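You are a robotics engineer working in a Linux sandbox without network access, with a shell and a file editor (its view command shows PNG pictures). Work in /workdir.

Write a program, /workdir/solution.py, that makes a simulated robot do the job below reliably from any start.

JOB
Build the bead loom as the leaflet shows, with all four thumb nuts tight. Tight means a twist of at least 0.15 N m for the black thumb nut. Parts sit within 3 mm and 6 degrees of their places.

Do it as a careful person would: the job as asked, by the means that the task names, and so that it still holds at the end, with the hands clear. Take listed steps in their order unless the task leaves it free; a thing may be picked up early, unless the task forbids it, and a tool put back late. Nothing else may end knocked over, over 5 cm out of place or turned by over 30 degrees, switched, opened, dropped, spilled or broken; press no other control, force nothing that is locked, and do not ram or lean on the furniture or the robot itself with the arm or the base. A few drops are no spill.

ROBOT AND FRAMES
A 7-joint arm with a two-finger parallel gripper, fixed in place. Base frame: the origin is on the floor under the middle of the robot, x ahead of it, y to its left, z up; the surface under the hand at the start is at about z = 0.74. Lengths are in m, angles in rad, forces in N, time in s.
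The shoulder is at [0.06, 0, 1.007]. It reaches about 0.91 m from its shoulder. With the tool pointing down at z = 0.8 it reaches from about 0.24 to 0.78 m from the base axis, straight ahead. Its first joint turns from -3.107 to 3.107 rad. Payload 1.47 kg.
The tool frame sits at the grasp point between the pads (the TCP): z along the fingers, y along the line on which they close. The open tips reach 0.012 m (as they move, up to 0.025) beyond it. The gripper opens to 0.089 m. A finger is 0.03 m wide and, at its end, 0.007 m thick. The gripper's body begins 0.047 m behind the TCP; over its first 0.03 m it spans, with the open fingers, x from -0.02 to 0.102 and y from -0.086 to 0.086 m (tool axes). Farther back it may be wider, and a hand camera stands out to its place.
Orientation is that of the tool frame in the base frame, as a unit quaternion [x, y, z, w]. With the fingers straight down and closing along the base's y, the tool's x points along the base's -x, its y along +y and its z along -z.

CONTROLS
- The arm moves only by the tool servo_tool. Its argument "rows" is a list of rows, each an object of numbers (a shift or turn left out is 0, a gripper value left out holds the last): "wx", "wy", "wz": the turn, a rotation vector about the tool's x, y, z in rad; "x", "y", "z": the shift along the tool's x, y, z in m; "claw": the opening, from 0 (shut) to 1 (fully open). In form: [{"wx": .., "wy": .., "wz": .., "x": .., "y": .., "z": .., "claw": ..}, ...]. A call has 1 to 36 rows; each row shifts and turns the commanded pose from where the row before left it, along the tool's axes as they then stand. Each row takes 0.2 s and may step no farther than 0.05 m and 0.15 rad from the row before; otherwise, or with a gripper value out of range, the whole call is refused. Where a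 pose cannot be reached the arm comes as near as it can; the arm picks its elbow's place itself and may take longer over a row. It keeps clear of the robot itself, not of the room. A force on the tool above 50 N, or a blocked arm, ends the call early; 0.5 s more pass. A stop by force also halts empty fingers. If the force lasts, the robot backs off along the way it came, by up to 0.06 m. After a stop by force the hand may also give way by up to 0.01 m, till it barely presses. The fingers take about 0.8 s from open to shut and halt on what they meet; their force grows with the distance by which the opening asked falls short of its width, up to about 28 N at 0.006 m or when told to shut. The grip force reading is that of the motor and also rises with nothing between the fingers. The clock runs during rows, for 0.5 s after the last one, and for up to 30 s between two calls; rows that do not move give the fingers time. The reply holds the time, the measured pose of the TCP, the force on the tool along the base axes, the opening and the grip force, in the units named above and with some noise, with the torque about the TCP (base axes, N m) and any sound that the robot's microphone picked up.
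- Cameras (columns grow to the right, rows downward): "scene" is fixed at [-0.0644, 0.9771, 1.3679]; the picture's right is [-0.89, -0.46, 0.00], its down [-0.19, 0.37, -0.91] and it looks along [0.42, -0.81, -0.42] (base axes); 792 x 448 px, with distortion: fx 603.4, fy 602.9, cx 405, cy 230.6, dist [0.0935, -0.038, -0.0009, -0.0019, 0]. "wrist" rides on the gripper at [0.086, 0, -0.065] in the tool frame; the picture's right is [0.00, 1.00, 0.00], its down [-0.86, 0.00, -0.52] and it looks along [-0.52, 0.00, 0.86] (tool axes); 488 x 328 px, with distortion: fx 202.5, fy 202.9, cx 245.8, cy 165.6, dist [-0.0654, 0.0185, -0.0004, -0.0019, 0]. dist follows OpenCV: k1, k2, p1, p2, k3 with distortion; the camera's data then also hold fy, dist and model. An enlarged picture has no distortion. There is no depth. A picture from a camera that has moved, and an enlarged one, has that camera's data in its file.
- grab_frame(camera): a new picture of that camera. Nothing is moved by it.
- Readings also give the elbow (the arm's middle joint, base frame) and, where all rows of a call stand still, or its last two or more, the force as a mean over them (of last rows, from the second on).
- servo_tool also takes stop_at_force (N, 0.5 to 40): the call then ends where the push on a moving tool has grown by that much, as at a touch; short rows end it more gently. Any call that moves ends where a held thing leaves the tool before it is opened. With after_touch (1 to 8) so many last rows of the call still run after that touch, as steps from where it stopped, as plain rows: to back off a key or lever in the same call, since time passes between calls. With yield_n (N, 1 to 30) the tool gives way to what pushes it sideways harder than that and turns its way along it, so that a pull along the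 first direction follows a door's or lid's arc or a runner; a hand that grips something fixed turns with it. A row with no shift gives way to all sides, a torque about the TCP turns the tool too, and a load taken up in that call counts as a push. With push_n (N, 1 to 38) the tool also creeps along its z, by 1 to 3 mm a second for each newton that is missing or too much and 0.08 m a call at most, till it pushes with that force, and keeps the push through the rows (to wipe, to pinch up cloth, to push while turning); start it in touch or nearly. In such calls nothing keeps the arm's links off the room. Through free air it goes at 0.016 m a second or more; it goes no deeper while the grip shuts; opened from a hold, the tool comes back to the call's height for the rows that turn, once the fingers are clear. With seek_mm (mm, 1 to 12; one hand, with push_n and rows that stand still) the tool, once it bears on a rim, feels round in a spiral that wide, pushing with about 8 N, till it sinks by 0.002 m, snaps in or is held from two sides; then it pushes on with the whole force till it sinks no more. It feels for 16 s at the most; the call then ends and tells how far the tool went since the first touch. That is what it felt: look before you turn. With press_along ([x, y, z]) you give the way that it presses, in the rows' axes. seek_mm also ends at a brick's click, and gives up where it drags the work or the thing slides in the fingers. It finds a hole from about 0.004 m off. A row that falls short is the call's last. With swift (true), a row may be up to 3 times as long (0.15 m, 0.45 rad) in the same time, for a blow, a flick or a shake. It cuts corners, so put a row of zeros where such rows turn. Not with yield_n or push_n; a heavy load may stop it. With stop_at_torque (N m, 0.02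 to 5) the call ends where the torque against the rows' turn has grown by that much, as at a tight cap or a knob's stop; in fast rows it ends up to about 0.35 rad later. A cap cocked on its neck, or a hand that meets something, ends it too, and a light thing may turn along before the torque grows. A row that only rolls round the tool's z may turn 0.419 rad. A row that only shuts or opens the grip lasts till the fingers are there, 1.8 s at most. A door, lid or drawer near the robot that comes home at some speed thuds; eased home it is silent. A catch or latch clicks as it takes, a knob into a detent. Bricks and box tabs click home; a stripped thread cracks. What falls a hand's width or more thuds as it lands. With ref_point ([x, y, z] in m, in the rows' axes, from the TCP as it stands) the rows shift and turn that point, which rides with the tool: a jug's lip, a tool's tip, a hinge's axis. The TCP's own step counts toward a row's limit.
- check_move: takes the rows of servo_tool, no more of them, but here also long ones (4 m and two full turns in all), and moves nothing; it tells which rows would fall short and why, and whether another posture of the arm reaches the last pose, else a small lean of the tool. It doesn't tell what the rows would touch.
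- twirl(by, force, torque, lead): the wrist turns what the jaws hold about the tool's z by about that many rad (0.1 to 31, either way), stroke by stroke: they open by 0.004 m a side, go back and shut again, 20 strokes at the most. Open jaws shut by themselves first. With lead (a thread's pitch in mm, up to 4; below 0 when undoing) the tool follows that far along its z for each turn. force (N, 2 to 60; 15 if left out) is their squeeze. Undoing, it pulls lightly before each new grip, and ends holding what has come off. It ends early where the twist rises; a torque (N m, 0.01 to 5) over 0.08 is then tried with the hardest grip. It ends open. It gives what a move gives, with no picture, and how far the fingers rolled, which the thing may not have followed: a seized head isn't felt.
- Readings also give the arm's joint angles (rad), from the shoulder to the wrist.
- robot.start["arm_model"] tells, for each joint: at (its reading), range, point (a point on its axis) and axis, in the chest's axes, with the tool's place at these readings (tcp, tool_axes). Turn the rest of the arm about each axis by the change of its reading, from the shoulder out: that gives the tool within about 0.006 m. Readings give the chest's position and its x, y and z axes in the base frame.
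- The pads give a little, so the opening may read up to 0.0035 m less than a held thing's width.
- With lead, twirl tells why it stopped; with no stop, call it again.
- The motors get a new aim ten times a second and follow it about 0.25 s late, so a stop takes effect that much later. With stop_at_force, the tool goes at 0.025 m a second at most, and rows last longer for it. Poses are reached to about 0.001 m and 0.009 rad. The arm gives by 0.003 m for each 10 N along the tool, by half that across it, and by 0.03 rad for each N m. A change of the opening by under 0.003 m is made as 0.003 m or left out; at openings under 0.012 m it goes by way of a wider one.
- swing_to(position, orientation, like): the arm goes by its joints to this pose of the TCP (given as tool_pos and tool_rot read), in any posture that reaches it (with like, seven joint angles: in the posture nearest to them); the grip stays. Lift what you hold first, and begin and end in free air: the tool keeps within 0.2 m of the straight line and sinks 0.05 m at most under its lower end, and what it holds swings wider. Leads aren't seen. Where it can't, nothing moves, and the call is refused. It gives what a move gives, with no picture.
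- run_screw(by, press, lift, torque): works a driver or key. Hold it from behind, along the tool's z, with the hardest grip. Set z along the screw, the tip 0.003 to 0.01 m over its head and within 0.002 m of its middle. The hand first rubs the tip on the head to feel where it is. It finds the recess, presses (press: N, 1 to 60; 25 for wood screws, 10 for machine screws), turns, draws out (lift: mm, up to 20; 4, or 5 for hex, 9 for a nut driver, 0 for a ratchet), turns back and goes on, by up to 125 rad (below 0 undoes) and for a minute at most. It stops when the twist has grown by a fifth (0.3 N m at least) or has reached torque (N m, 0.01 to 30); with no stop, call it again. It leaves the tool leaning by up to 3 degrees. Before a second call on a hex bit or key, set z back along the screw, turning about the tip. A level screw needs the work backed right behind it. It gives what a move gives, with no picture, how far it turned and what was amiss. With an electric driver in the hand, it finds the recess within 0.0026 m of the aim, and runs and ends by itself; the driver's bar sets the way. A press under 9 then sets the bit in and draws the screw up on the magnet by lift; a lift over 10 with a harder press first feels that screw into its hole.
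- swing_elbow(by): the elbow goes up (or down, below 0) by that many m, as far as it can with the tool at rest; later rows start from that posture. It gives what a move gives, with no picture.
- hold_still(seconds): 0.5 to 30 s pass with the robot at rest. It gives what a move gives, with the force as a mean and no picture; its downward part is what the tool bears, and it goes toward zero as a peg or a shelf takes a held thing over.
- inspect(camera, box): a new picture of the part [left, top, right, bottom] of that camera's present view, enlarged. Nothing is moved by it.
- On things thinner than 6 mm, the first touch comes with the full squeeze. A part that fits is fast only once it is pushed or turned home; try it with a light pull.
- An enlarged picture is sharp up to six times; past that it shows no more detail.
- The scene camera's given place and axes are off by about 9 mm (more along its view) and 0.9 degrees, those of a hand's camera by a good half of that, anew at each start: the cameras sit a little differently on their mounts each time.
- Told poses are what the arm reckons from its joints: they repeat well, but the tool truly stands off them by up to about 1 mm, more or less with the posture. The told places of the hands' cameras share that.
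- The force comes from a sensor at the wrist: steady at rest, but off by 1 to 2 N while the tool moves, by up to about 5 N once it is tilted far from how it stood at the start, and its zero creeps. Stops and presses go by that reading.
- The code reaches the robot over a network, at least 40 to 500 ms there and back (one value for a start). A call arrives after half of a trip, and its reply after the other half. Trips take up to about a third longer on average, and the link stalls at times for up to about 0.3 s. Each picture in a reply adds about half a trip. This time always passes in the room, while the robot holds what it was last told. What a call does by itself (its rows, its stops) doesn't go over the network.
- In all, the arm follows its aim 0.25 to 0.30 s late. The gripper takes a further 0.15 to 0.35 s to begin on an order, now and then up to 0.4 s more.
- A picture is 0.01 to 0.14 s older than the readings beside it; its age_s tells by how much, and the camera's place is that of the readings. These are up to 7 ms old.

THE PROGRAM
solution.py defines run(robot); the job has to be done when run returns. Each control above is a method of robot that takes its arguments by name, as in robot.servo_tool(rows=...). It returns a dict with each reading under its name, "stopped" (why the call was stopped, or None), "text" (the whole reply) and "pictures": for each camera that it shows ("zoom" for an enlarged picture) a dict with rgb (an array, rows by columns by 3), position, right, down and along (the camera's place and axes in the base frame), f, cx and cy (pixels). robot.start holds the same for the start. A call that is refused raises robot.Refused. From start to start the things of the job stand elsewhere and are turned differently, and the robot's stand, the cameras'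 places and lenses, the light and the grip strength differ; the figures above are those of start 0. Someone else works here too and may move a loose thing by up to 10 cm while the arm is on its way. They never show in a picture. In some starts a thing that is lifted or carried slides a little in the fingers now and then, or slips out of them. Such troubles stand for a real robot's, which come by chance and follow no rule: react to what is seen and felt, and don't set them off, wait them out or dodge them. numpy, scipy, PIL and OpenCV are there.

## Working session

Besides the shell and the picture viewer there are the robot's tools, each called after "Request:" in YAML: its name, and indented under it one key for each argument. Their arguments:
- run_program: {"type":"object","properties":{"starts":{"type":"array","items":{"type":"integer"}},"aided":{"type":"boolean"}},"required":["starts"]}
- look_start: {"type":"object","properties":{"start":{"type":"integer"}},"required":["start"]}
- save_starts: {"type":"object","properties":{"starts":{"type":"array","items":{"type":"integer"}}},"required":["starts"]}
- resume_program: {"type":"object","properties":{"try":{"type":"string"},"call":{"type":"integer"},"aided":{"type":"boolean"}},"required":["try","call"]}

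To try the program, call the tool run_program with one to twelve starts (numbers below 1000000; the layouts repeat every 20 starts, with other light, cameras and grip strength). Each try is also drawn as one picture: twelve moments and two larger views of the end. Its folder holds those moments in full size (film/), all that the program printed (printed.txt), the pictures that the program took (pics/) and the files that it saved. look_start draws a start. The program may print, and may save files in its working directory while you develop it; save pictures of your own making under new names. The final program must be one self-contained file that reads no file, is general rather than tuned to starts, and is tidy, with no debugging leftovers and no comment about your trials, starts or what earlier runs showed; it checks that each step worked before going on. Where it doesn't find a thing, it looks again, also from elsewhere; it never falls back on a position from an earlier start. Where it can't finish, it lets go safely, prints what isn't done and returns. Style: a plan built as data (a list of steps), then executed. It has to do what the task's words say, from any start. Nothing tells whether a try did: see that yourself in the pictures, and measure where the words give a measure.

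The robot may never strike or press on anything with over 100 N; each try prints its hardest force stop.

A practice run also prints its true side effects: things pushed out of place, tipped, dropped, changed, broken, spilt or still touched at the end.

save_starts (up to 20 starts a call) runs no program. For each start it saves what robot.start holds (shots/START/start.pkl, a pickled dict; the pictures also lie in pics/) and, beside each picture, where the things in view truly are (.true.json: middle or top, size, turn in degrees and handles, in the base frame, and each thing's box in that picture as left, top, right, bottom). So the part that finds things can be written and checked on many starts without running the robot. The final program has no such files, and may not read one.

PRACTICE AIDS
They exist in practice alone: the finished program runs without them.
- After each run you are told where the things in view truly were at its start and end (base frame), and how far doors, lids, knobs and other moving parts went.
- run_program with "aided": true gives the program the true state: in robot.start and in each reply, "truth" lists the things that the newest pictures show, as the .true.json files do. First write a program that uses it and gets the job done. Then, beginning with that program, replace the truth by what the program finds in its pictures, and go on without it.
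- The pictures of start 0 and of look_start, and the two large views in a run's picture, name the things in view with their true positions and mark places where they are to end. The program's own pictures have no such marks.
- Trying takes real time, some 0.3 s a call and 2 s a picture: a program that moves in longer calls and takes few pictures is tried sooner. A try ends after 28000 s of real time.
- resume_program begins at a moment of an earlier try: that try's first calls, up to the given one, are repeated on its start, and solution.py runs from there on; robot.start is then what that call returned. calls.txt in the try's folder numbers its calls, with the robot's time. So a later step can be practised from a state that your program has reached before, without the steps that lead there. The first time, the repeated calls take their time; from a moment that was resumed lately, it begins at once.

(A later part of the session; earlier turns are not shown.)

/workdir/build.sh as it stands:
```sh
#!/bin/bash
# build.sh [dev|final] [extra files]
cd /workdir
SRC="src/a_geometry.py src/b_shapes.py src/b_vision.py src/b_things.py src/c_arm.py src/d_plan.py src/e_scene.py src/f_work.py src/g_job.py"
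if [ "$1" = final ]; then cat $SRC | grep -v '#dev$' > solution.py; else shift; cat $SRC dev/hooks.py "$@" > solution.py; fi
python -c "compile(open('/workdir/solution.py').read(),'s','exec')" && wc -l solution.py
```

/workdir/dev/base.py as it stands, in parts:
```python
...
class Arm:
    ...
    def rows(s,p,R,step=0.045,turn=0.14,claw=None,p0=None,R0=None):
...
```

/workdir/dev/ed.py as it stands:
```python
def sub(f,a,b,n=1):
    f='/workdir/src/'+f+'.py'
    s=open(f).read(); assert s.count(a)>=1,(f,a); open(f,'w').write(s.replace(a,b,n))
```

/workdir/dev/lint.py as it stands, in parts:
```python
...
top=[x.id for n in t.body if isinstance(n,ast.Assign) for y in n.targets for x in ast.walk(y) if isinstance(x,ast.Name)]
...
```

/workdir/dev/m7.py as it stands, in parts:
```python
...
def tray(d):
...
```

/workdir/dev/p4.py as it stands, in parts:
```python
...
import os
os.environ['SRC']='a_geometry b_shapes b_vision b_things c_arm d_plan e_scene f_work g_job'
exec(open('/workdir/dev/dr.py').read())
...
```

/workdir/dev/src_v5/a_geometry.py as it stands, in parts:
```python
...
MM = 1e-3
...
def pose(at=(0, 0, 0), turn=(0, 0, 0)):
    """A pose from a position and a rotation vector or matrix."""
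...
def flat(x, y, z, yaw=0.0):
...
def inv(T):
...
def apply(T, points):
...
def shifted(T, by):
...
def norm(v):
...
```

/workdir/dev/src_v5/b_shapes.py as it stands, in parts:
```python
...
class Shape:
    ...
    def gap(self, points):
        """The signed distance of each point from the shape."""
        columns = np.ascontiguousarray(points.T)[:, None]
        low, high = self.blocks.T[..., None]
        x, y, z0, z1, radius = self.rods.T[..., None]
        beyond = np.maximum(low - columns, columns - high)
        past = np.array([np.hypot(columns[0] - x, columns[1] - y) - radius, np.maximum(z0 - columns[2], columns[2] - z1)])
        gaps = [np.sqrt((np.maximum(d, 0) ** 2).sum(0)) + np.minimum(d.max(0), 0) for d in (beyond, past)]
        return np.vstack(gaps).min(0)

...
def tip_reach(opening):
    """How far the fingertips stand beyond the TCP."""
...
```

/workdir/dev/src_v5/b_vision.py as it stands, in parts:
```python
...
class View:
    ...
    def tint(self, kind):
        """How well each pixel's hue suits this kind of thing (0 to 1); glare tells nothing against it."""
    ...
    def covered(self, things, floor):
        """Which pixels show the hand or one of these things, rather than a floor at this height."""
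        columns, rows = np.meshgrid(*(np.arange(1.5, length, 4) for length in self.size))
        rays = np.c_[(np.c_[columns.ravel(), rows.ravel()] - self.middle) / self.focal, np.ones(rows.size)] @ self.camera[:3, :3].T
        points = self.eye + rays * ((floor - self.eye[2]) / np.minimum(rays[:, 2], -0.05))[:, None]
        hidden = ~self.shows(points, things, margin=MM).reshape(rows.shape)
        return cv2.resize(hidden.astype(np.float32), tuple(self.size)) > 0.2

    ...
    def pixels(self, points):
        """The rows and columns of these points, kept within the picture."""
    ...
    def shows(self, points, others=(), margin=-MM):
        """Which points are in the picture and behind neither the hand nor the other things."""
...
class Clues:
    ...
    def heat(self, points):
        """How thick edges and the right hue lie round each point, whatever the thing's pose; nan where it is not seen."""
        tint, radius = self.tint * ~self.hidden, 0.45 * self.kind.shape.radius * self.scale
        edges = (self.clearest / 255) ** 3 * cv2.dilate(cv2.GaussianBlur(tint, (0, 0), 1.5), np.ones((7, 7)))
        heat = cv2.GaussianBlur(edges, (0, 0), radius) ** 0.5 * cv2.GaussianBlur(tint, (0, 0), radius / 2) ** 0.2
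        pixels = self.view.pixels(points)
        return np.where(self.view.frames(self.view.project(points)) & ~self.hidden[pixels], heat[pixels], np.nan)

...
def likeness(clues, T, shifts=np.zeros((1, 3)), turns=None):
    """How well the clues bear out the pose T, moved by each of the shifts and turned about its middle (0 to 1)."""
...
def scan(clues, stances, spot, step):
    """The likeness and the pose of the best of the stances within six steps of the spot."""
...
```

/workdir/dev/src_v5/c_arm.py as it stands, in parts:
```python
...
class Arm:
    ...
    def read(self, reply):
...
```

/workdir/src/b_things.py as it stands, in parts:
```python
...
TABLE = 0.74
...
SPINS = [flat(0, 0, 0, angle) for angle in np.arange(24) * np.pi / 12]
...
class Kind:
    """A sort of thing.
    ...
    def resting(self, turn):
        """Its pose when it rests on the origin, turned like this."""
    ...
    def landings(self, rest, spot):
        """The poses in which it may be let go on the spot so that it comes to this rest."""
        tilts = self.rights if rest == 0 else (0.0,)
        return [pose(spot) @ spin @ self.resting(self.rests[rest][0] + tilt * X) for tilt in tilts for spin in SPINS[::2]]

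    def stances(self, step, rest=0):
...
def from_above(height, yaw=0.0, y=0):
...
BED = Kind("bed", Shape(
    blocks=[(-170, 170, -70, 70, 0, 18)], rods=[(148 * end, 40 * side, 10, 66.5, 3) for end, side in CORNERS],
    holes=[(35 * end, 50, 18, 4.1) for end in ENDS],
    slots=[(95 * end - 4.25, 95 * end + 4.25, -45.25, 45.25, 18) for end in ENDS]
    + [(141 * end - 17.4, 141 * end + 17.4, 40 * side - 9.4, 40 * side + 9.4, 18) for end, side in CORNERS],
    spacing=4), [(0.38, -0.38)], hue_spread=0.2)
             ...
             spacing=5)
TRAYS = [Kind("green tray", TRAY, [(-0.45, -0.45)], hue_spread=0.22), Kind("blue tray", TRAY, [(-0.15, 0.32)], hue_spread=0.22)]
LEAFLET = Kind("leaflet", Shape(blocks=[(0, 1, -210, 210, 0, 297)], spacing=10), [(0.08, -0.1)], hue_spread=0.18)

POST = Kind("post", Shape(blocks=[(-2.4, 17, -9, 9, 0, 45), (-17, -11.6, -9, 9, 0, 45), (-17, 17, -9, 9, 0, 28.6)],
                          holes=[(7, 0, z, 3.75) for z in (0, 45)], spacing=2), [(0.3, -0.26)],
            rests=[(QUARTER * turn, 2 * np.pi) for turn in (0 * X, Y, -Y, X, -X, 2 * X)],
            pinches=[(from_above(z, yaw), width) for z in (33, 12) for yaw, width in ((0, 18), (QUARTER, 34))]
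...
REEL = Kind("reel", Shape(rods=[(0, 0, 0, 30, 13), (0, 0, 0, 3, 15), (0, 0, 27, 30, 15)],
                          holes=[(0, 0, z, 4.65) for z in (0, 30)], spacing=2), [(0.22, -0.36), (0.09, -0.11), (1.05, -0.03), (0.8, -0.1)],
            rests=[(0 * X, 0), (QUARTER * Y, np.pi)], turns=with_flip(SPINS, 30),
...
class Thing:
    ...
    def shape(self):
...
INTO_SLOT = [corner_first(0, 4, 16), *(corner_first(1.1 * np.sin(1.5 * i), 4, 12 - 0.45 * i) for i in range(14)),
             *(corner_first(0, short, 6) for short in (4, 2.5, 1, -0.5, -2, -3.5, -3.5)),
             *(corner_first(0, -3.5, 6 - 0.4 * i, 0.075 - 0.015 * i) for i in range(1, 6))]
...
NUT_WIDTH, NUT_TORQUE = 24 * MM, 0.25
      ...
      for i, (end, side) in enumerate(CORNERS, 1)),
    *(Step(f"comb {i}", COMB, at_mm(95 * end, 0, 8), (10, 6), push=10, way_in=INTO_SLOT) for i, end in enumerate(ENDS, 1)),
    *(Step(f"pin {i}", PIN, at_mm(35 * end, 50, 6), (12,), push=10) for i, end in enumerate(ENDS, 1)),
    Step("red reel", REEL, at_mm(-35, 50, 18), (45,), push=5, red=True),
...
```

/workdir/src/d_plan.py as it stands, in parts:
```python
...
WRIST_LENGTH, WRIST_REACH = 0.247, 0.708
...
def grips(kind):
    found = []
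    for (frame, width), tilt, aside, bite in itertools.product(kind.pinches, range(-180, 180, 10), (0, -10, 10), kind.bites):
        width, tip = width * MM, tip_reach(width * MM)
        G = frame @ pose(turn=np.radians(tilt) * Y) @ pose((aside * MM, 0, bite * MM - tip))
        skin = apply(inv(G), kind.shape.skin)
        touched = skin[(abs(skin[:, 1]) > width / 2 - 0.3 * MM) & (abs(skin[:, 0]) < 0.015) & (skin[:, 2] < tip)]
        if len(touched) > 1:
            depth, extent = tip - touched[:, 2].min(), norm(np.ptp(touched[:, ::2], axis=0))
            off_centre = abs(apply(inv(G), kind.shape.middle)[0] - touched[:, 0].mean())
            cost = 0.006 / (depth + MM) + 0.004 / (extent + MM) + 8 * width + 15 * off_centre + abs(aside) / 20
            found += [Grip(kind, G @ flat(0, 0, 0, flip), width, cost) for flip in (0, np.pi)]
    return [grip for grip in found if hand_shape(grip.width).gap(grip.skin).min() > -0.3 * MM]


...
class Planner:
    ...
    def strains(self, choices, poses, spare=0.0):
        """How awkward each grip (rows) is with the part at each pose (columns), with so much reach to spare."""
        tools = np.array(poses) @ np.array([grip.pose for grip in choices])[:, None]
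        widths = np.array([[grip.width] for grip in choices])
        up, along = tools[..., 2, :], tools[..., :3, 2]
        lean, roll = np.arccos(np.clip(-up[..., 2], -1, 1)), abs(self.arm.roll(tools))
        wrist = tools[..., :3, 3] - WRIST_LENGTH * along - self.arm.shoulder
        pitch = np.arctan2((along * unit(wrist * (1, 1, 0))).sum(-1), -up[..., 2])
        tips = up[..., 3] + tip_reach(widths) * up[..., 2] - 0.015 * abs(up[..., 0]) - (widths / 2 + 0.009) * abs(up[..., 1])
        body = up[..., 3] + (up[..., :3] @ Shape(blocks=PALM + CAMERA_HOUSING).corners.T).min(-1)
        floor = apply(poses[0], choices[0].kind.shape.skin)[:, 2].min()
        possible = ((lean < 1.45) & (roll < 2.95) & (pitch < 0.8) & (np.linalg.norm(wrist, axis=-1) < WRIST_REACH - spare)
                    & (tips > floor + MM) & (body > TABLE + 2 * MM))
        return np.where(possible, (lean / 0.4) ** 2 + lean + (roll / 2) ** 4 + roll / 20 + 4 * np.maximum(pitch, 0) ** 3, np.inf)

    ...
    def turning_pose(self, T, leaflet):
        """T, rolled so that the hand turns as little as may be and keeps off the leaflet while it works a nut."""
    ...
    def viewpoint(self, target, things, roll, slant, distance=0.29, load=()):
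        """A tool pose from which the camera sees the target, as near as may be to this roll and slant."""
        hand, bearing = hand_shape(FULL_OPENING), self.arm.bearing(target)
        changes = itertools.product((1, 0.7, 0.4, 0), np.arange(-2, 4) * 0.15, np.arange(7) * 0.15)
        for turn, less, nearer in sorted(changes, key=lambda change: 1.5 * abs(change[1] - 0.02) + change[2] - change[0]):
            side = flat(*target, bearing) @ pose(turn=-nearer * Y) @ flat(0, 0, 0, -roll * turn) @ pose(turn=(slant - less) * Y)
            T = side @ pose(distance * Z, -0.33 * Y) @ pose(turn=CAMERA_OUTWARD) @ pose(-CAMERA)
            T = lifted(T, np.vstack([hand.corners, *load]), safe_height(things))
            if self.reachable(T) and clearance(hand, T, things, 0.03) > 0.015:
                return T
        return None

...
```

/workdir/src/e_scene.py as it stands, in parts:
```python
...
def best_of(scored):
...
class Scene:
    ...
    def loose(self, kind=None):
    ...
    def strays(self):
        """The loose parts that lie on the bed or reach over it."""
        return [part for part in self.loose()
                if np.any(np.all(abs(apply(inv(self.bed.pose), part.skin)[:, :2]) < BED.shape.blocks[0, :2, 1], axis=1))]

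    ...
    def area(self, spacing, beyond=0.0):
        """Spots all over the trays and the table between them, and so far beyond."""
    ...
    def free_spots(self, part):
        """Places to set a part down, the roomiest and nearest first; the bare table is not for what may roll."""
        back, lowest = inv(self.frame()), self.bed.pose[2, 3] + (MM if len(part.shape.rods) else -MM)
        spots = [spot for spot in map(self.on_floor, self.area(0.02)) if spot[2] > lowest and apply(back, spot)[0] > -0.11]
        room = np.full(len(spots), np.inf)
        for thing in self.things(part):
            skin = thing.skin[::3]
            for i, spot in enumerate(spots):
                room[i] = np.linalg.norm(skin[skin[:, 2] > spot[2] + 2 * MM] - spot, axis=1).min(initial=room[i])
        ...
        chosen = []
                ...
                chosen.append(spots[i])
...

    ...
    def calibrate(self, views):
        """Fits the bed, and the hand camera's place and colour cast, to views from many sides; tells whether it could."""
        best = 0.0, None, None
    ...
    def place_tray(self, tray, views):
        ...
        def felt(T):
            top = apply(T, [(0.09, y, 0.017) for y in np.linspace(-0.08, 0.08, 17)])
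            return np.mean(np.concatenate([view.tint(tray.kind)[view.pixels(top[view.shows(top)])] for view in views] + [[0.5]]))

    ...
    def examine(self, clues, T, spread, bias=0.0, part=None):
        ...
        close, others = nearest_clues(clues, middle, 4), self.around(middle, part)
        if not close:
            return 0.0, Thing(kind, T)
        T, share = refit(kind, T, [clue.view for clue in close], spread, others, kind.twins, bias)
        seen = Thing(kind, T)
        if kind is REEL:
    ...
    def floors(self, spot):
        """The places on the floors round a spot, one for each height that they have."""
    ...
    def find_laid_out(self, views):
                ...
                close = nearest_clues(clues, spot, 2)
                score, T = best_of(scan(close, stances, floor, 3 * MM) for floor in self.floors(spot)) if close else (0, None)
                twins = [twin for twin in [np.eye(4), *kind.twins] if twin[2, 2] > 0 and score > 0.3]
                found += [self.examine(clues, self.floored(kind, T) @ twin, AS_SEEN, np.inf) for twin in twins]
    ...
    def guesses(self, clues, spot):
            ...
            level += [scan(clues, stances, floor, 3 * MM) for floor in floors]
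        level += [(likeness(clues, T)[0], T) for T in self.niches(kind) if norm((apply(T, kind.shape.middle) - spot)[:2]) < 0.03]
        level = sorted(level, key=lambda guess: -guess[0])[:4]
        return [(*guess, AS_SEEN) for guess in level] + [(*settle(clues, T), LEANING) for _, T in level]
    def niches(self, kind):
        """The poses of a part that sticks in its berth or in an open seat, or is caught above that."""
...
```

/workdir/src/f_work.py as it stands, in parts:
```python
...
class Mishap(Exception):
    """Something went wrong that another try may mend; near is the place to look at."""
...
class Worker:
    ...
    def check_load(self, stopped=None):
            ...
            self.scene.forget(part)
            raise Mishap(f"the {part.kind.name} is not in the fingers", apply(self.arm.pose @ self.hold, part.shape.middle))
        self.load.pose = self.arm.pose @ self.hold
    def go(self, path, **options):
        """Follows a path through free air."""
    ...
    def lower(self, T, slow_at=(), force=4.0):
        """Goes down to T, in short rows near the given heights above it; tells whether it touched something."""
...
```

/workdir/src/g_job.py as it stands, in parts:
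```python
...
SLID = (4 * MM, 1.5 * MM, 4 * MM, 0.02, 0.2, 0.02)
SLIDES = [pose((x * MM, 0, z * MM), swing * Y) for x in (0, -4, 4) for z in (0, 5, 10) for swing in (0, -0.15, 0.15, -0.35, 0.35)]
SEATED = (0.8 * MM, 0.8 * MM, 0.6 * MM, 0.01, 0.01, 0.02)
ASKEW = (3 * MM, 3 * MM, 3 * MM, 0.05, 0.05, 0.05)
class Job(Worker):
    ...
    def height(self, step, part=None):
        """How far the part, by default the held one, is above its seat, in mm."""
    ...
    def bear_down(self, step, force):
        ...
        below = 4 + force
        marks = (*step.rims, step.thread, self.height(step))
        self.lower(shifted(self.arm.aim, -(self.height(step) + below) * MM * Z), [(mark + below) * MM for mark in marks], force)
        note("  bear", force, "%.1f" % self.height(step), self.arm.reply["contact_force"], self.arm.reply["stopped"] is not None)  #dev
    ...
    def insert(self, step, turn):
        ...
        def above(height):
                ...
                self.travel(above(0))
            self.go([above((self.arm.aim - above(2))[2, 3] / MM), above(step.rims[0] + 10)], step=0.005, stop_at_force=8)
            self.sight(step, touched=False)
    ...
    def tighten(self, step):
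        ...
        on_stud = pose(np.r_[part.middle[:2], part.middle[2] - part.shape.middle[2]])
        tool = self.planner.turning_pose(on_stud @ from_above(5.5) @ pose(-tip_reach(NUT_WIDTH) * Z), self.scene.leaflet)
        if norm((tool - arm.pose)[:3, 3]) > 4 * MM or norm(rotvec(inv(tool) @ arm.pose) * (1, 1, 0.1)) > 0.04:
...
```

```bash
cd /workdir && python - <<'EOF'
exec(open('dev/ed.py').read())
sub('b_shapes','''        past = np.array([np.hypot(columns[0] - x, columns[1] - y) - radius, np.maximum(z0 - columns[2], columns[2] - z1)])''',
'''        past = np.array([np.hypot(columns[0] - x, columns[1] - y) - radius,
                         np.maximum(z0 - columns[2], columns[2] - z1)])''')
sub('b_things','''        return [pose(spot) @ spin @ self.resting(self.rests[rest][0] + tilt * X) for tilt in tilts for spin in SPINS[::2]]''',
'''        return [pose(spot) @ spin @ self.resting(self.rests[rest][0] + tilt * X)
                for tilt in tilts for spin in SPINS[::2]]''')
sub('b_things','''hue_spread=0.22), Kind("blue tray"''','''hue_spread=0.22),
         Kind("blue tray"''')
sub('b_things','''spacing=2), [(0.22, -0.36), (0.09''','''spacing=2),
            [(0.22, -0.36), (0.09''')
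sub('b_things','''way_in=INTO_SLOT) for i, end''','''way_in=INTO_SLOT)
      for i, end''')
sub('b_vision','''        rays = np.c_[(np.c_[columns.ravel(), rows.ravel()] - self.middle) / self.focal, np.ones(rows.size)] @ self.camera[:3, :3].T''',
'''        slopes = (np.c_[columns.ravel(), rows.ravel()] - self.middle) / self.focal
        rays = np.c_[slopes, np.ones(rows.size)] @ self.camera[:3, :3].T''')
sub('b_vision','''whatever the thing's pose; nan where it is not seen."""''','''whatever the thing's pose; nan if unseen."""''')
sub('d_plan','''    found = []
    for (frame, width), tilt, aside, bite in itertools.product(kind.pinches, range(-180, 180, 10), (0, -10, 10), kind.bites):''',
'''    """All the ways to pinch a part: tilted, set off to the side and more or less deep."""
    found, tilts = [], range(-180, 180, 10)
    for (frame, width), tilt, aside, bite in itertools.product(kind.pinches, tilts, (0, -10, 10), kind.bites):''')
sub('d_plan','''        tips = up[..., 3] + tip_reach(widths) * up[..., 2] - 0.015 * abs(up[..., 0]) - (widths / 2 + 0.009) * abs(up[..., 1])''',
'''        tips = (up[..., 3] + tip_reach(widths) * up[..., 2]
                - 0.015 * abs(up[..., 0]) - (widths / 2 + 0.009) * abs(up[..., 1]))''')
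sub('d_plan','''        possible = ((lean < 1.45) & (roll < 2.95) & (pitch < 0.8) & (np.linalg.norm(wrist, axis=-1) < WRIST_REACH - spare)
                    & (tips > floor + MM) & (body > TABLE + 2 * MM))
        return np.where(possible, (lean / 0.4) ** 2 + lean + (roll / 2) ** 4 + roll / 20 + 4 * np.maximum(pitch, 0) ** 3, np.inf)''',
'''        possible = ((lean < 1.45) & (roll < 2.95) & (pitch < 0.8) & (tips > floor + MM) & (body > TABLE + 2 * MM)
                    & (np.linalg.norm(wrist, axis=-1) < WRIST_REACH - spare))
        strain = (lean / 0.4) ** 2 + lean + (roll / 2) ** 4 + roll / 20 + 4 * np.maximum(pitch, 0) ** 3
        return np.where(possible, strain, np.inf)''')
sub('d_plan','''        for turn, less, nearer in sorted(changes, key=lambda change: 1.5 * abs(change[1] - 0.02) + change[2] - change[0]):
            side = flat(*target, bearing) @ pose(turn=-nearer * Y) @ flat(0, 0, 0, -roll * turn) @ pose(turn=(slant - less) * Y)
''','''        for turn, less, nearer in sorted(changes, key=lambda c: 1.5 * abs(c[1] - 0.02) + c[2] - c[0]):
            side = (flat(*target, bearing) @ pose(turn=-nearer * Y)
                    @ flat(0, 0, 0, -roll * turn) @ pose(turn=(slant - less) * Y))
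''')
sub('e_scene','''        return [part for part in self.loose()
                if np.any(np.all(abs(apply(inv(self.bed.pose), part.skin)[:, :2]) < BED.shape.blocks[0, :2, 1], axis=1))]''',
'''        back, half = inv(self.bed.pose), BED.shape.blocks[0, :2, 1]
        return [part for part in self.loose() if np.all(abs(apply(back, part.skin)[:, :2]) < half, axis=1).any()]''')
sub('e_scene','''        spots = [spot for spot in map(self.on_floor, self.area(0.02)) if spot[2] > lowest and apply(back, spot)[0] > -0.11]''',
'''        spots = [spot for spot in map(self.on_floor, self.area(0.02))
                 if spot[2] > lowest and apply(back, spot)[0] > -0.11]''')
sub('e_scene','''to views from many sides; tells whether it could."""''','''to views from all round; tells whether it could."""''')
sub('e_scene','''            return np.mean(np.concatenate([view.tint(tray.kind)[view.pixels(top[view.shows(top)])] for view in views] + [[0.5]]))''',
'''            tints = [view.tint(tray.kind)[view.pixels(top[view.shows(top)])] for view in views]
            return np.mean(np.concatenate([*tints, [0.5]]))''')
sub('e_scene','''                score, T = best_of(scan(close, stances, floor, 3 * MM) for floor in self.floors(spot)) if close else (0, None)
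''','''                if not close:
                    continue
                score, T = best_of(scan(close, stances, floor, 3 * MM) for floor in self.floors(spot))
''')
sub('e_scene','''        level += [(likeness(clues, T)[0], T) for T in self.niches(kind) if norm(''','''        level += [(likeness(clues, T)[0], T) for T in self.niches(kind)
                  if norm(''')
sub('f_work','''            raise Mishap(f"the {part.kind.name} is not in the fingers", apply(self.arm.pose @ self.hold, part.shape.middle))''',
'''            part.pose = self.arm.pose @ self.hold
            raise Mishap(f"the {part.kind.name} is not in the fingers", part.middle)''')
sub('g_job','''swing * Y) for x in (0, -4, 4) for z''','''swing * Y)
          for x in (0, -4, 4) for z''')
sub('g_job','''        marks = (*step.rims, step.thread, self.height(step))
        self.lower(shifted(self.arm.aim, -(self.height(step) + below) * MM * Z), [(mark + below) * MM for mark in marks], force)''',
'''        marks = [(mark + below) * MM for mark in (*step.rims, step.thread, self.height(step))]
        self.lower(shifted(self.arm.aim, -marks[-1] * Z), marks, force)''')
sub('g_job','''            self.go([above((self.arm.aim - above(2))[2, 3] / MM), above(step.rims[0] + 10)], step=0.005, stop_at_force=8)''',
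'''            centred = above((self.arm.aim - above(2))[2, 3] / MM)
            self.go([centred, above(step.rims[0] + 10)], step=0.005, stop_at_force=8)''')
sub('g_job','''        tool = self.planner.turning_pose(on_stud @ from_above(5.5) @ pose(-tip_reach(NUT_WIDTH) * Z), self.scene.leaflet)''',
'''        upright = on_stud @ from_above(5.5) @ pose(-tip_reach(NUT_WIDTH) * Z)
        tool = self.planner.turning_pose(upright, self.scene.leaflet)''')
EOF
for f in src/*.py; do grep -v '#dev$' $f | awk -v f=$f 'length>120 {print f": "$0}'; done; ./build.sh final && python dev/lint.py | grep -v "attr?"; export OMP_NUM_THREADS=1 OPENBLAS_NUM_THREADS=1; python dev/d9.py '018_start9[24]' | cut -c1-200; python dev/p4.py $(ls runs/018_start93/s0*.pkl | head -20) | cut -c1-100
```

```text
src/e_scene.py:         """Fits the bed, and the hand camera's place and colour cast, to views from all round; tells whether it could."""
1986 solution.py
unused ['run']
long [1294]
94 True True 11 16 0 [0.528 0.426 0.488 0.593] ['0.655', '0.766'] 0.55 0.46 0.62 0.49 0.29 0.55   14+14s
92 True True 11 16 0 [0.426 0.391 0.472 0.674] ['0.704', '0.637'] 0.51 0.51 0.5 0.26 0.26 0.59   14+15s
93/s00096 post 1 pos r0 w18 0.4/0.1/0.4 0>0 1s
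93/s00199 post 3 pos r0 w34 0.6/0.5/0.1 0>0 0s
93/s00140 post 2 pos r0 w34 0.7/0.0/0.0 0>0 1s
93/s00244 post 4 pos r0 w34 0.6/0.6/0.4 10>10 0s
93/s00288 roller 1 rol r0 w21 2.3/0.5/0.0 0>0 0s
93/s00332 roller 2 rol r0 w21 2.3/0.4/0.0 0>0 0s
93/s00372 thumb nut 1 thu r0 w24 1.1/0.2/0.1 0>0 1s
93/s00570 thumb nut 2 thu r0 w24 1.1/0.1/0.1 0>0 1s
93/s00966 thumb nut 4 thu r0 w24 2.0/0.9/0.4 10>10 0s
93/s00767 thumb nut 3 thu r0 w24 1.1/0.1/0.1 0>0 0s
93/s00978 thumb nut 4 thu r0 w24 2.0/0.9/0.4 10>10 0s
93/s01180 comb 1 com r0 w8 0.5/0.5/0.4 10>10 1s
93/s01231 comb 2 com r0 w8 1.5/0.5/0.4 10>10 1s
93/s01318 pin 2 pin r0 w8 0.5/1.3/1.2 20>20 0s
93/s01275 pin 1 pin r0 w8 0.5/0.0/0.0 0>0 0s
93/s01404 white reel ree r0 w30 1.5/0.7/0.4 10>10 0s
93/s01359 red reel ree r0 w30 1.4/0.2/0.0 0>0 1s
```

```bash
cd /workdir && ls && cat build.sh && wc -l src/* && awk 'length>120 {print FILENAME": "FNR}' src/*.py
```

```text
build.sh
dev
pics
runs
shots
solution.py
src
start0
#!/bin/bash
# build.sh [dev|final] [extra files]
cd /workdir
SRC="src/a_geometry.py src/b_shapes.py src/b_vision.py src/b_things.py src/c_arm.py src/d_plan.py src/e_scene.py src/f_work.py src/g_job.py"
if [ "$1" = final ]; then cat $SRC | grep -v '#dev$' > solution.py; else shift; cat $SRC dev/hooks.py "$@" > solution.py; fi
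python -c "compile(open('/workdir/solution.py').read(),'s','exec')" && wc -l solution.py
    66 src/a_geometry.py
   151 src/b_shapes.py
   196 src/b_things.py
   259 src/b_vision.py
   153 src/c_arm.py
   294 src/d_plan.py
   359 src/e_scene.py
   204 src/f_work.py
   344 src/g_job.py
  2026 total
src/e_scene.py: 177
src/e_scene.py: 227
src/e_scene.py: 241
src/e_scene.py: 297
src/f_work.py: 54
src/g_job.py: 69
src/g_job.py: 138
src/g_job.py: 161
src/g_job.py: 222
src/g_job.py: 236
src/g_job.py: 298
```

```bash
cd /workdir && grep -n -A6 "def calibrate" src/e_scene.py
```

```text
176:    def calibrate(self, views):
177-        """Fits the bed, and the hand camera's place and colour cast, to views from all round; tells whether it could."""
178-        best = 0.0, None, None
179-        for guess in grid(0.02, 0.02):
180-            for view in views:
181-                view.camera = view.told @ pose(turn=guess)
182-            bed = Thing(BED, self.bed.pose)
```

```bash
cd /workdir && cat src/a_geometry.py src/b_things.py src/c_arm.py
```

```text
"""Builds the bead loom: posts, rollers, thumb nuts, combs, pins and reels, as the leaflet orders them."""
import contextlib
import itertools
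from dataclasses import dataclass, field
from functools import cache, cached_property

import cv2
import numpy as np
from scipy.spatial.transform import Rotation

MM = 1e-3
X, Y, Z = np.eye(3)


# ---------------------------------------------------------------- poses (4 x 4 matrices)

def pose(at=(0, 0, 0), turn=(0, 0, 0)):
    """A pose from a position and a rotation vector or matrix."""
    T = np.eye(4)
    T[:3, :3] = turn if np.ndim(turn) == 2 else cv2.Rodrigues(np.asarray(turn, float))[0]
    T[:3, 3] = at
    return T


def flat(x, y, z, yaw=0.0):
    return pose((x, y, z), (0, 0, yaw))


def inv(T):
    return pose(-T[:3, :3].T @ T[:3, 3], T[:3, :3].T)


def apply(T, points):
    return np.asarray(points) @ T[:3, :3].T + T[:3, 3]


def shifted(T, by):
    return pose(T[:3, 3] + by, T[:3, :3])


def rotvec(T):
    return Rotation.from_matrix(T[:3, :3]).as_rotvec()


def wrap(angle):
    return (angle + np.pi) % (2 * np.pi) - np.pi


def unit(v):
    return v / (np.linalg.norm(v, axis=-1, keepdims=True) + 1e-12)


def norm(v):
    return float(np.linalg.norm(v))


def turn_between(a, b):
    """The shortest rotation vector that takes direction a to direction b."""
    axis = np.cross(a, b)
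    return unit(axis) * np.arctan2(norm(axis), np.dot(a, b))


def grid(radius, step):
    """Level offsets on a square grid, the nearest first."""
    steps = np.arange(-round(radius / step), round(radius / step) + 1) * step
    return np.array(sorted(((x, y, 0) for x in steps for y in steps), key=lambda offset: np.hypot(*offset[:2])))


# ---------------------------------------------------------------- the things and the plan

TABLE = 0.74
FELT = 5 * MM
BED_TOP = 18 * MM
QUARTER = np.pi / 2
ENDS = (-1, 1)
CORNERS = [(end, side) for end in ENDS for side in ENDS]
SPINS = [flat(0, 0, 0, angle) for angle in np.arange(24) * np.pi / 12]


@dataclass(eq=False)
class Kind:
    """A sort of thing.

    hues: see View.hue. rests: how it can rest, from the handiest way to the worst, each as a turn and the yaw after
    which it looks the same. unsteady: the numbers of the rests in which it is never set down. turns: the poses in
    which it is the same thing. pinches: frames (y along the jaws' travel) with the width there, in mm. bites: how far
    the fingertips may go past such a frame, in mm. berth: its place in a tray, if it has one. twins: the poses in
    which it is easily mistaken for itself. rights: the angles from which it falls back onto its foot when let go.
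    """
    name: str
    shape: Shape
    hues: list = ()
    rests: list = field(default_factory=lambda: [(0 * X, np.pi)])
    unsteady: tuple = ()
    turns: list = field(default_factory=lambda: [np.eye(4)])
    pinches: list = ()
    bites: tuple = ()
    berth: np.ndarray = None
    twins: list = ()
    rights: tuple = (0.0,)
    hue_spread: float = 0.13

    @property
    def steady_rests(self):
        return [number for number in range(len(self.rests)) if number not in self.unsteady]

    def resting(self, turn):
        """Its pose when it rests on the origin, turned like this."""
        T = pose(turn=turn) @ pose(-self.shape.middle)
        return shifted(T, -apply(T, self.shape.skin)[:, 2].min() * Z)

    def rest_of(self, T):
        """The number of the rest that is nearest to this pose."""
        return int(np.argmax([max((T @ turn)[2, :3] @ pose(turn=rest)[2, :3] for turn in self.turns)
                              for rest, _ in self.rests]))

    def levelled(self, T):
        """The pose, resting on the origin, into which it would settle from T on a flat floor."""
        up = pose(turn=self.rests[self.rest_of(T)][0])[2, :3]
        turn = max(((T @ turn)[:3, :3] for turn in self.turns), key=lambda turn: turn[2] @ up)
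        return self.resting(pose(turn=turn_between(turn @ up, Z))[:3, :3] @ turn)

    def landings(self, rest, spot):
        """The poses in which it may be let go on the spot so that it comes to this rest."""
        tilts = self.rights if rest == 0 else (0.0,)
        return [pose(spot) @ spin @ self.resting(self.rests[rest][0] + tilt * X)
                for tilt in tilts for spin in SPINS[::2]]

    def stances(self, step, rest=0):
        """Its poses in one rest on the origin, turned in steps that move its ends by about one and a half steps."""
        turn, period = self.rests[rest]
        return [flat(0, 0, 0, yaw) @ self.resting(turn)
                for yaw in np.linspace(0, period, int(period * self.shape.radius / (1.7 * step)) + 1, endpoint=False)]


def at_mm(x, y, z, yaw=0.0):
    return flat(x * MM, y * MM, z * MM, yaw)


def from_above(height, yaw=0.0, y=0):
    return at_mm(0, y, height, yaw) @ pose(turn=np.pi * X)


def end_to_end(length):
    """A pinch on both ends of a thing's z axis."""
    return pose(length / 2 * MM * Z, QUARTER * X), length


def with_flip(turns, height):
    return turns + [from_above(height) @ T for T in turns]


BED = Kind("bed", Shape(
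    blocks=[(-170, 170, -70, 70, 0, 18)], rods=[(148 * end, 40 * side, 10, 66.5, 3) for end, side in CORNERS],
    holes=[(35 * end, 50, 18, 4.1) for end in ENDS],
    slots=[(95 * end - 4.25, 95 * end + 4.25, -45.25, 45.25, 18) for end in ENDS]
    + [(141 * end - 17.4, 141 * end + 17.4, 40 * side - 9.4, 40 * side + 9.4, 18) for end, side in CORNERS],
    spacing=4), [(0.38, -0.38)], hue_spread=0.2)
TRAY = Shape(blocks=[(-132.5, 132.5, -97.5, 97.5, 0, 5), (75, 105, -85, 85, 0, 17),
                     (6.5, 10.5, 20, 60, 0, 9), (29.5, 33.5, 20, 60, 0, 9)]
             + [(135 * end - 2.5, 135 * end + 2.5, -102.5, 102.5, 0, 16) for end in ENDS]
             + [(-137.5, 137.5, 100 * side - 2.5, 100 * side + 2.5, 0, 16) for side in ENDS],
             holes=[(90, -60, 17, 4.3)], slots=[(-132.4, 132.4, -97.4, 97.4, 5), (85.7, 94.3, -20.3, 70.3, 17)],
             spacing=5)
TRAYS = [Kind("green tray", TRAY, [(-0.45, -0.45)], hue_spread=0.22),
         Kind("blue tray", TRAY, [(-0.15, 0.32)], hue_spread=0.22)]
LEAFLET = Kind("leaflet", Shape(blocks=[(0, 1, -210, 210, 0, 297)], spacing=10), [(0.08, -0.1)], hue_spread=0.18)

POST = Kind("post", Shape(blocks=[(-2.4, 17, -9, 9, 0, 45), (-17, -11.6, -9, 9, 0, 45), (-17, 17, -9, 9, 0, 28.6)],
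                          holes=[(7, 0, z, 3.75) for z in (0, 45)], spacing=2), [(0.3, -0.26)],
            rests=[(QUARTER * turn, 2 * np.pi) for turn in (0 * X, Y, -Y, X, -X, 2 * X)],
            pinches=[(from_above(z, yaw), width) for z in (33, 12) for yaw, width in ((0, 18), (QUARTER, 34))]
            + [end_to_end(45)],
            bites=(12, 6, 0, -5), twins=with_flip(SPINS[::12], 45)[1:])
ROLLER = Kind("roller", Shape(rods=[(0, 0, -29.4, 29.4, 10.45), (0, 0, -51.5, 51.5, 3.95)], spacing=2), [(0.24, -0.38)],
              rests=[(QUARTER * Y, np.pi)], turns=with_flip(SPINS[:1], 0),
              pinches=[(pose(turn=QUARTER * Y), 20.9)], bites=(5, 2, 0))
NUT = Kind("thumb nut", Shape(rods=[(0, 0, 0, 15, 12), (0, 0, 0, 3, 16), (0, 0, 0, 16, 11)],
                              holes=[(0, 0, z, 3.7) for z in (0, 16)], spacing=2), [(0.05, -0.06)],
           rests=[(0 * X, 0), (1.89 * Y, 2 * np.pi), (np.pi * X, 0)], turns=SPINS,
           pinches=[(from_above(10), 24), (from_above(2), 32), end_to_end(16)], bites=(5, 2, -1, -2, -2.7),
           twins=[from_above(16)], rights=(0.0, 0.3, 0.6))
COMB = Kind("comb", Shape(blocks=[(-3.9, 3.9, -44.9, 44.9, 0, 52.3)], coils=[(-2.5, 2.5, -43, 43, 52, 58)]),
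            [(0.8, -0.17), (0.6, -0.12), (0.42, -0.08)], turns=SPINS[::12],
            rests=[(0 * X, np.pi), (QUARTER * X, 2 * np.pi), (QUARTER * Y, 2 * np.pi), (np.pi * X, np.pi)],
            unsteady=(3,),
            pinches=[(from_above(46, QUARTER, y), 7.8) for y in (0, -20, 20, -35, 35)]
            + [(at_mm(0, y, 29) @ pose(turn=QUARTER * X), 58) for y in (0, -30, 30)],
            bites=(12, 8, 5, 2), berth=at_mm(90, 25, 7), twins=[from_above(52.3)])
PIN = Kind("pin", Shape(rods=[(0, 0, 1, 54, 4), (0, 0, 0, 55, 3)], spacing=2),
           [(0.26, -0.74), (0.4, -0.9), (0.55, -1.02)],
           rests=[(0 * X, 0), (QUARTER * Y, np.pi)], unsteady=(0,), turns=with_flip(SPINS, 55),
           pinches=[(from_above(44), 8), end_to_end(55)], bites=(14, 8, 2.5, 0, -3), berth=at_mm(90, -60, 6.8))
REEL = Kind("reel", Shape(rods=[(0, 0, 0, 30, 13), (0, 0, 0, 3, 15), (0, 0, 27, 30, 15)],
                          holes=[(0, 0, z, 4.65) for z in (0, 30)], spacing=2),
            [(0.22, -0.36), (0.09, -0.11), (1.05, -0.03), (0.8, -0.1)],
            rests=[(0 * X, 0), (QUARTER * Y, np.pi)], turns=with_flip(SPINS, 30),
            pinches=[(from_above(15), 30), (from_above(26), 30), end_to_end(30)], bites=(10, 5, 0), rights=(0.0, 0.3))


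@dataclass(eq=False)
class Step:
    """One part to fit.

    seat: its pose on the bed. rims: the heights above the seat at which it meets a guide, and thread: the height
    from which it is screwed down, in mm. push: in N. red: a reel's colour. way_in: poses relative to the seat by
    which it enters, if it doesn't go straight down.
    """
    name: str
    kind: Kind
    seat: np.ndarray
    rims: tuple
    push: float = 8.0
    thread: float = 0.0
    red: bool = False
    way_in: list = ()


@dataclass(eq=False)
class Thing:
    """Something in the room; a part that has been fitted knows its step."""
    kind: Kind
    pose: np.ndarray
    step: Step = None
    redness: float = 0.0

    @property
    def shape(self):
        return self.kind.shape

    @property
    def middle(self):
        return apply(self.pose, self.shape.middle)

    @property
    def skin(self):
        return apply(self.pose, self.shape.skin)


def corner_first(aside, short, height, tilt=0.075):
    """A comb's pose over its slot, with its low corner so far aside, short of the slot's end and above its floor."""
    return at_mm(aside, 45 - short, height) @ pose(turn=-tilt * X) @ at_mm(0, -45, 0)


INTO_SLOT = [corner_first(0, 4, 16), *(corner_first(1.1 * np.sin(1.5 * i), 4, 12 - 0.45 * i) for i in range(14)),
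             *(corner_first(0, short, 6) for short in (4, 2.5, 1, -0.5, -2, -3.5, -3.5)),
             *(corner_first(0, -3.5, 6 - 0.4 * i, 0.075 - 0.015 * i) for i in range(1, 6))]
KINDS = [POST, ROLLER, NUT, COMB, PIN, REEL]
NUT_WIDTH, NUT_TORQUE = 24 * MM, 0.25
PLAN = [
    *(Step(f"post {i}", POST, at_mm(141 * end, 40 * side, 12, np.pi * (end < 0)), (55, 6))
      for i, (end, side) in enumerate(CORNERS, 1)),
    *(Step(f"roller {i}", ROLLER, at_mm(134 * end, 0, 44.6, QUARTER) @ pose(turn=QUARTER * Y), (23, 16), push=5)
      for i, end in enumerate(ENDS, 1)),
    *(Step(f"thumb nut {i}", NUT, at_mm(148 * end, 40 * side, 57), (10,), push=6, thread=5.5)
      for i, (end, side) in enumerate(CORNERS, 1)),
    *(Step(f"comb {i}", COMB, at_mm(95 * end, 0, 8), (10, 6), push=10, way_in=INTO_SLOT)
      for i, end in enumerate(ENDS, 1)),
    *(Step(f"pin {i}", PIN, at_mm(35 * end, 50, 6), (12,), push=10) for i, end in enumerate(ENDS, 1)),
    Step("red reel", REEL, at_mm(-35, 50, 18), (45,), push=5, red=True),
    Step("white reel", REEL, at_mm(35, 50, 18), (45,), push=5),
]


# ---------------------------------------------------------------- the arm

FULL_OPENING = 0.089
LEAST_ELBOW_BEND, LEAST_WRIST_BEND = 0.5, 0.3
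MOST_FOREARM_TWIST = 1.6
CAMERA_OUTWARD = np.diag([1.0, -1.0, -1.0])


class Arm:
    """Moves the tool to poses in the base frame and keeps the latest readings."""

    def __init__(self, robot):
        self.robot = robot
        self.model = {key: np.array(value) for key, value in robot.start["arm_model"].items()}
        self.chest = pose(robot.start["chest position"], np.array(robot.start["chest axes"]).T)
        self.shoulder = apply(self.chest, self.model["point"][0])
        self.read(robot.start)
        self.aim = self.pose

    def read(self, reply):
        self.reply = reply  #dev
        self.pose = pose(reply["tool_pos"], Rotation.from_quat(reply["tool_rot"]).as_matrix())
        self.opening = reply["opening"]
        self.joints = np.array(reply["joint angles"])
        return reply["stopped"]

    def forward(self, joints):
        """The tool's pose at these joint angles, and its Jacobian."""
        T, points, axes = self.chest, [], []
        for point, axis, angle in zip(self.model["point"], self.model["axis"], joints - self.model["at"]):
            points.append(apply(T, point))
            axes.append(T[:3, :3] @ axis)
            step = pose(turn=axis * angle)
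            T = T @ shifted(step, point - step[:3, :3] @ point)
        T = T @ pose(self.model["tcp"], self.model["tool_axes"].T)
        return T, np.hstack([np.cross(axes, T[:3, 3] - points), axes]).T

    def posture(self, T, twist=0.0):
        """Joint angles that reach T with the elbow up and the upper arm twisted like this, or None."""
        bearing, _, _, _, _, roll = self.polar(T)
        joints = np.array([bearing, 0.3, twist, 1.7, 0.0, 1.1, roll])
        free = [0, 1, 3, 4, 5, 6]
        for _ in range(14):
            now, jacobian = self.forward(joints)
            error = np.r_[T[:3, 3] - now[:3, 3], rotvec(T @ inv(now))]
            if norm(error) < 1e-3:
                low, high = self.model["range"].T
                within = np.all((joints > low + 0.05) & (joints < high - 0.05)) and abs(joints[4]) < MOST_FOREARM_TWIST
                return joints if within and joints[3] > LEAST_ELBOW_BEND and joints[5] > LEAST_WRIST_BEND else None
            J = jacobian[:, free]
            step = np.linalg.solve(J.T @ J + 1e-5 * np.eye(6), J.T @ error)
            joints[free] += step * min(1, 0.6 / norm(step))
        return None

    def bearing(self, points):
        return np.arctan2(points[..., 1] - self.shoulder[1], points[..., 0] - self.shoulder[0])

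    def roll(self, T):
        """How far the camera is turned from pointing away from the robot, for one pose or many."""
        return wrap(self.bearing(T[..., :3, 3]) - np.arctan2(T[..., 1, 0] + T[..., 0, 1], T[..., 0, 0] - T[..., 1, 1]))

    def polar(self, T, roll_near=0.0):
        """T as bearing, reach and height about the shoulder, lean of the tool (two numbers) and roll."""
        bearing = self.bearing(T[:3, 3])
        lean = turn_between(-Z, (flat(0, 0, 0, -bearing) @ T)[:3, 2])
        return np.array([bearing, norm((T[:3, 3] - self.shoulder)[:2]), T[2, 3], *lean[:2],
                         roll_near + wrap(self.roll(T) - roll_near)])

    def from_polar(self, values):
        bearing, reach, height, lean_x, lean_y, roll = values
        return (flat(*self.shoulder[:2], 0, bearing) @ pose((reach, 0, height), (lean_x, lean_y, 0))
                @ flat(0, 0, 0, -roll) @ pose(turn=CAMERA_OUTWARD))

    def arc(self, a, b):
        """Poses between two polar ones, round the shoulder, which never wind up the wrist."""
        length = np.hypot(norm((b - a)[1:3]), abs(b[0] - a[0]) * max(a[1], b[1]))
        count = int(max(length / 0.045, norm(b[3:5] - a[3:5]) / 0.13, abs(b[5] - a[5]) / 0.13)) + 1
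        return [self.from_polar(a + (b - a) * (i + 1) / count) for i in range(count)]

    def follow(self, path, step=0.048, opening=None, trust=0.25, **options):
        """Goes through the poses of path in straight rows; returns why it stopped early, or None.

        trust: how much of the error that is left at the end the next move makes up for.
        """
        poses = [self.aim]
        for T in path:
            start = poses[-1]
            shift, turn = T[:3, 3] - start[:3, 3], rotvec(inv(start) @ T)
            count = int(max(norm(shift) / step, norm(turn) / 0.148)) + 1
            poses += [shifted(start @ pose(turn=turn * i / count), shift * i / count) for i in range(1, count + 1)]
        poses.append(poses[-1])
        for first in range(0, len(poses) - 1, 36):
            part = poses[first:first + 37]
            rows = [self.row(inv(a) @ b, opening) for a, b in zip(part, part[1:])]
            stopped = self.read(self.robot.servo_tool(rows=rows, **options))
            error = inv(part[-1]) @ self.pose
            if stopped or norm(error[:3, 3]) > 6 * MM:
                self.aim = self.pose
                return stopped or "the arm fell short"
        self.aim = poses[-1] @ pose(trust * error[:3, 3], trust * rotvec(error))
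        return None

    @staticmethod
    def row(step, opening):
        row = dict(zip(("x", "y", "z", "wx", "wy", "wz"), map(float, (*step[:3, 3], *rotvec(step)))))
        if opening is not None:
            row["claw"] = float(np.clip(opening / FULL_OPENING, 0, 1))
        return row

    def grip(self, opening):
        self.read(self.robot.servo_tool(rows=[{"claw": float(np.clip(opening / FULL_OPENING, 0, 1))}]))

    def drag(self, shift):
        """Bears down lightly on what is under the fingertips and draws it along."""
        count = round(norm(shift) / (2.5 * MM))
        rows = [{"z": 0.0}] * 5 + [self.row(pose(self.pose[:3, :3].T @ shift / count), None)] * count
        self.read(self.robot.servo_tool(rows=rows, push_n=5, press_along=(-self.pose[2, :3]).tolist()))
        self.aim = self.pose

    def seek(self):
        """Bears down and feels round in a small spiral until the held part sinks into its guide."""
        down = (-self.pose[2, :3]).tolist()
        stopped = self.read(self.robot.servo_tool(rows=[{"z": 0.0}] * 4, push_n=8, seek_mm=3, press_along=down))
        self.aim = self.pose
        return stopped

    def screw(self, torque):
        """Turns the held nut down its thread; returns why that ended, or None."""
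        stopped = self.read(self.robot.twirl(by=31, force=15, torque=torque, lead=1.0))
        self.aim = self.pose
        return stopped

    def swing(self, T, joints):
        """Goes to T by the joints, in the posture nearest to these, if the arm can."""
        with contextlib.suppress(self.robot.Refused):
            self.read(self.robot.swing_to(position=T[:3, 3].tolist(), like=joints.tolist(),
                                          orientation=Rotation.from_matrix(T[:3, :3]).as_quat().tolist()))
            self.aim = T if norm(self.pose[:3, 3] - T[:3, 3]) < 2 * MM else self.pose

    def square_up(self):
        """Brings the elbow, which drifts aside in long moves, back over the arm in small steps."""
        twist = self.joints[2]
        for rest in np.linspace(twist, 0, int(abs(twist) / 0.45 + 0.4) + 1)[1:]:
            joints = self.posture(self.aim, rest)
            if joints is not None and abs(joints - self.joints).max() < 1.0:
                self.swing(self.aim, joints)

    def tangled(self):
        """Whether the arm has strayed far from the posture that all moves are planned for."""
        joints = self.posture(self.pose)
        return joints is None or abs(joints - self.joints).max() > 1.2
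```

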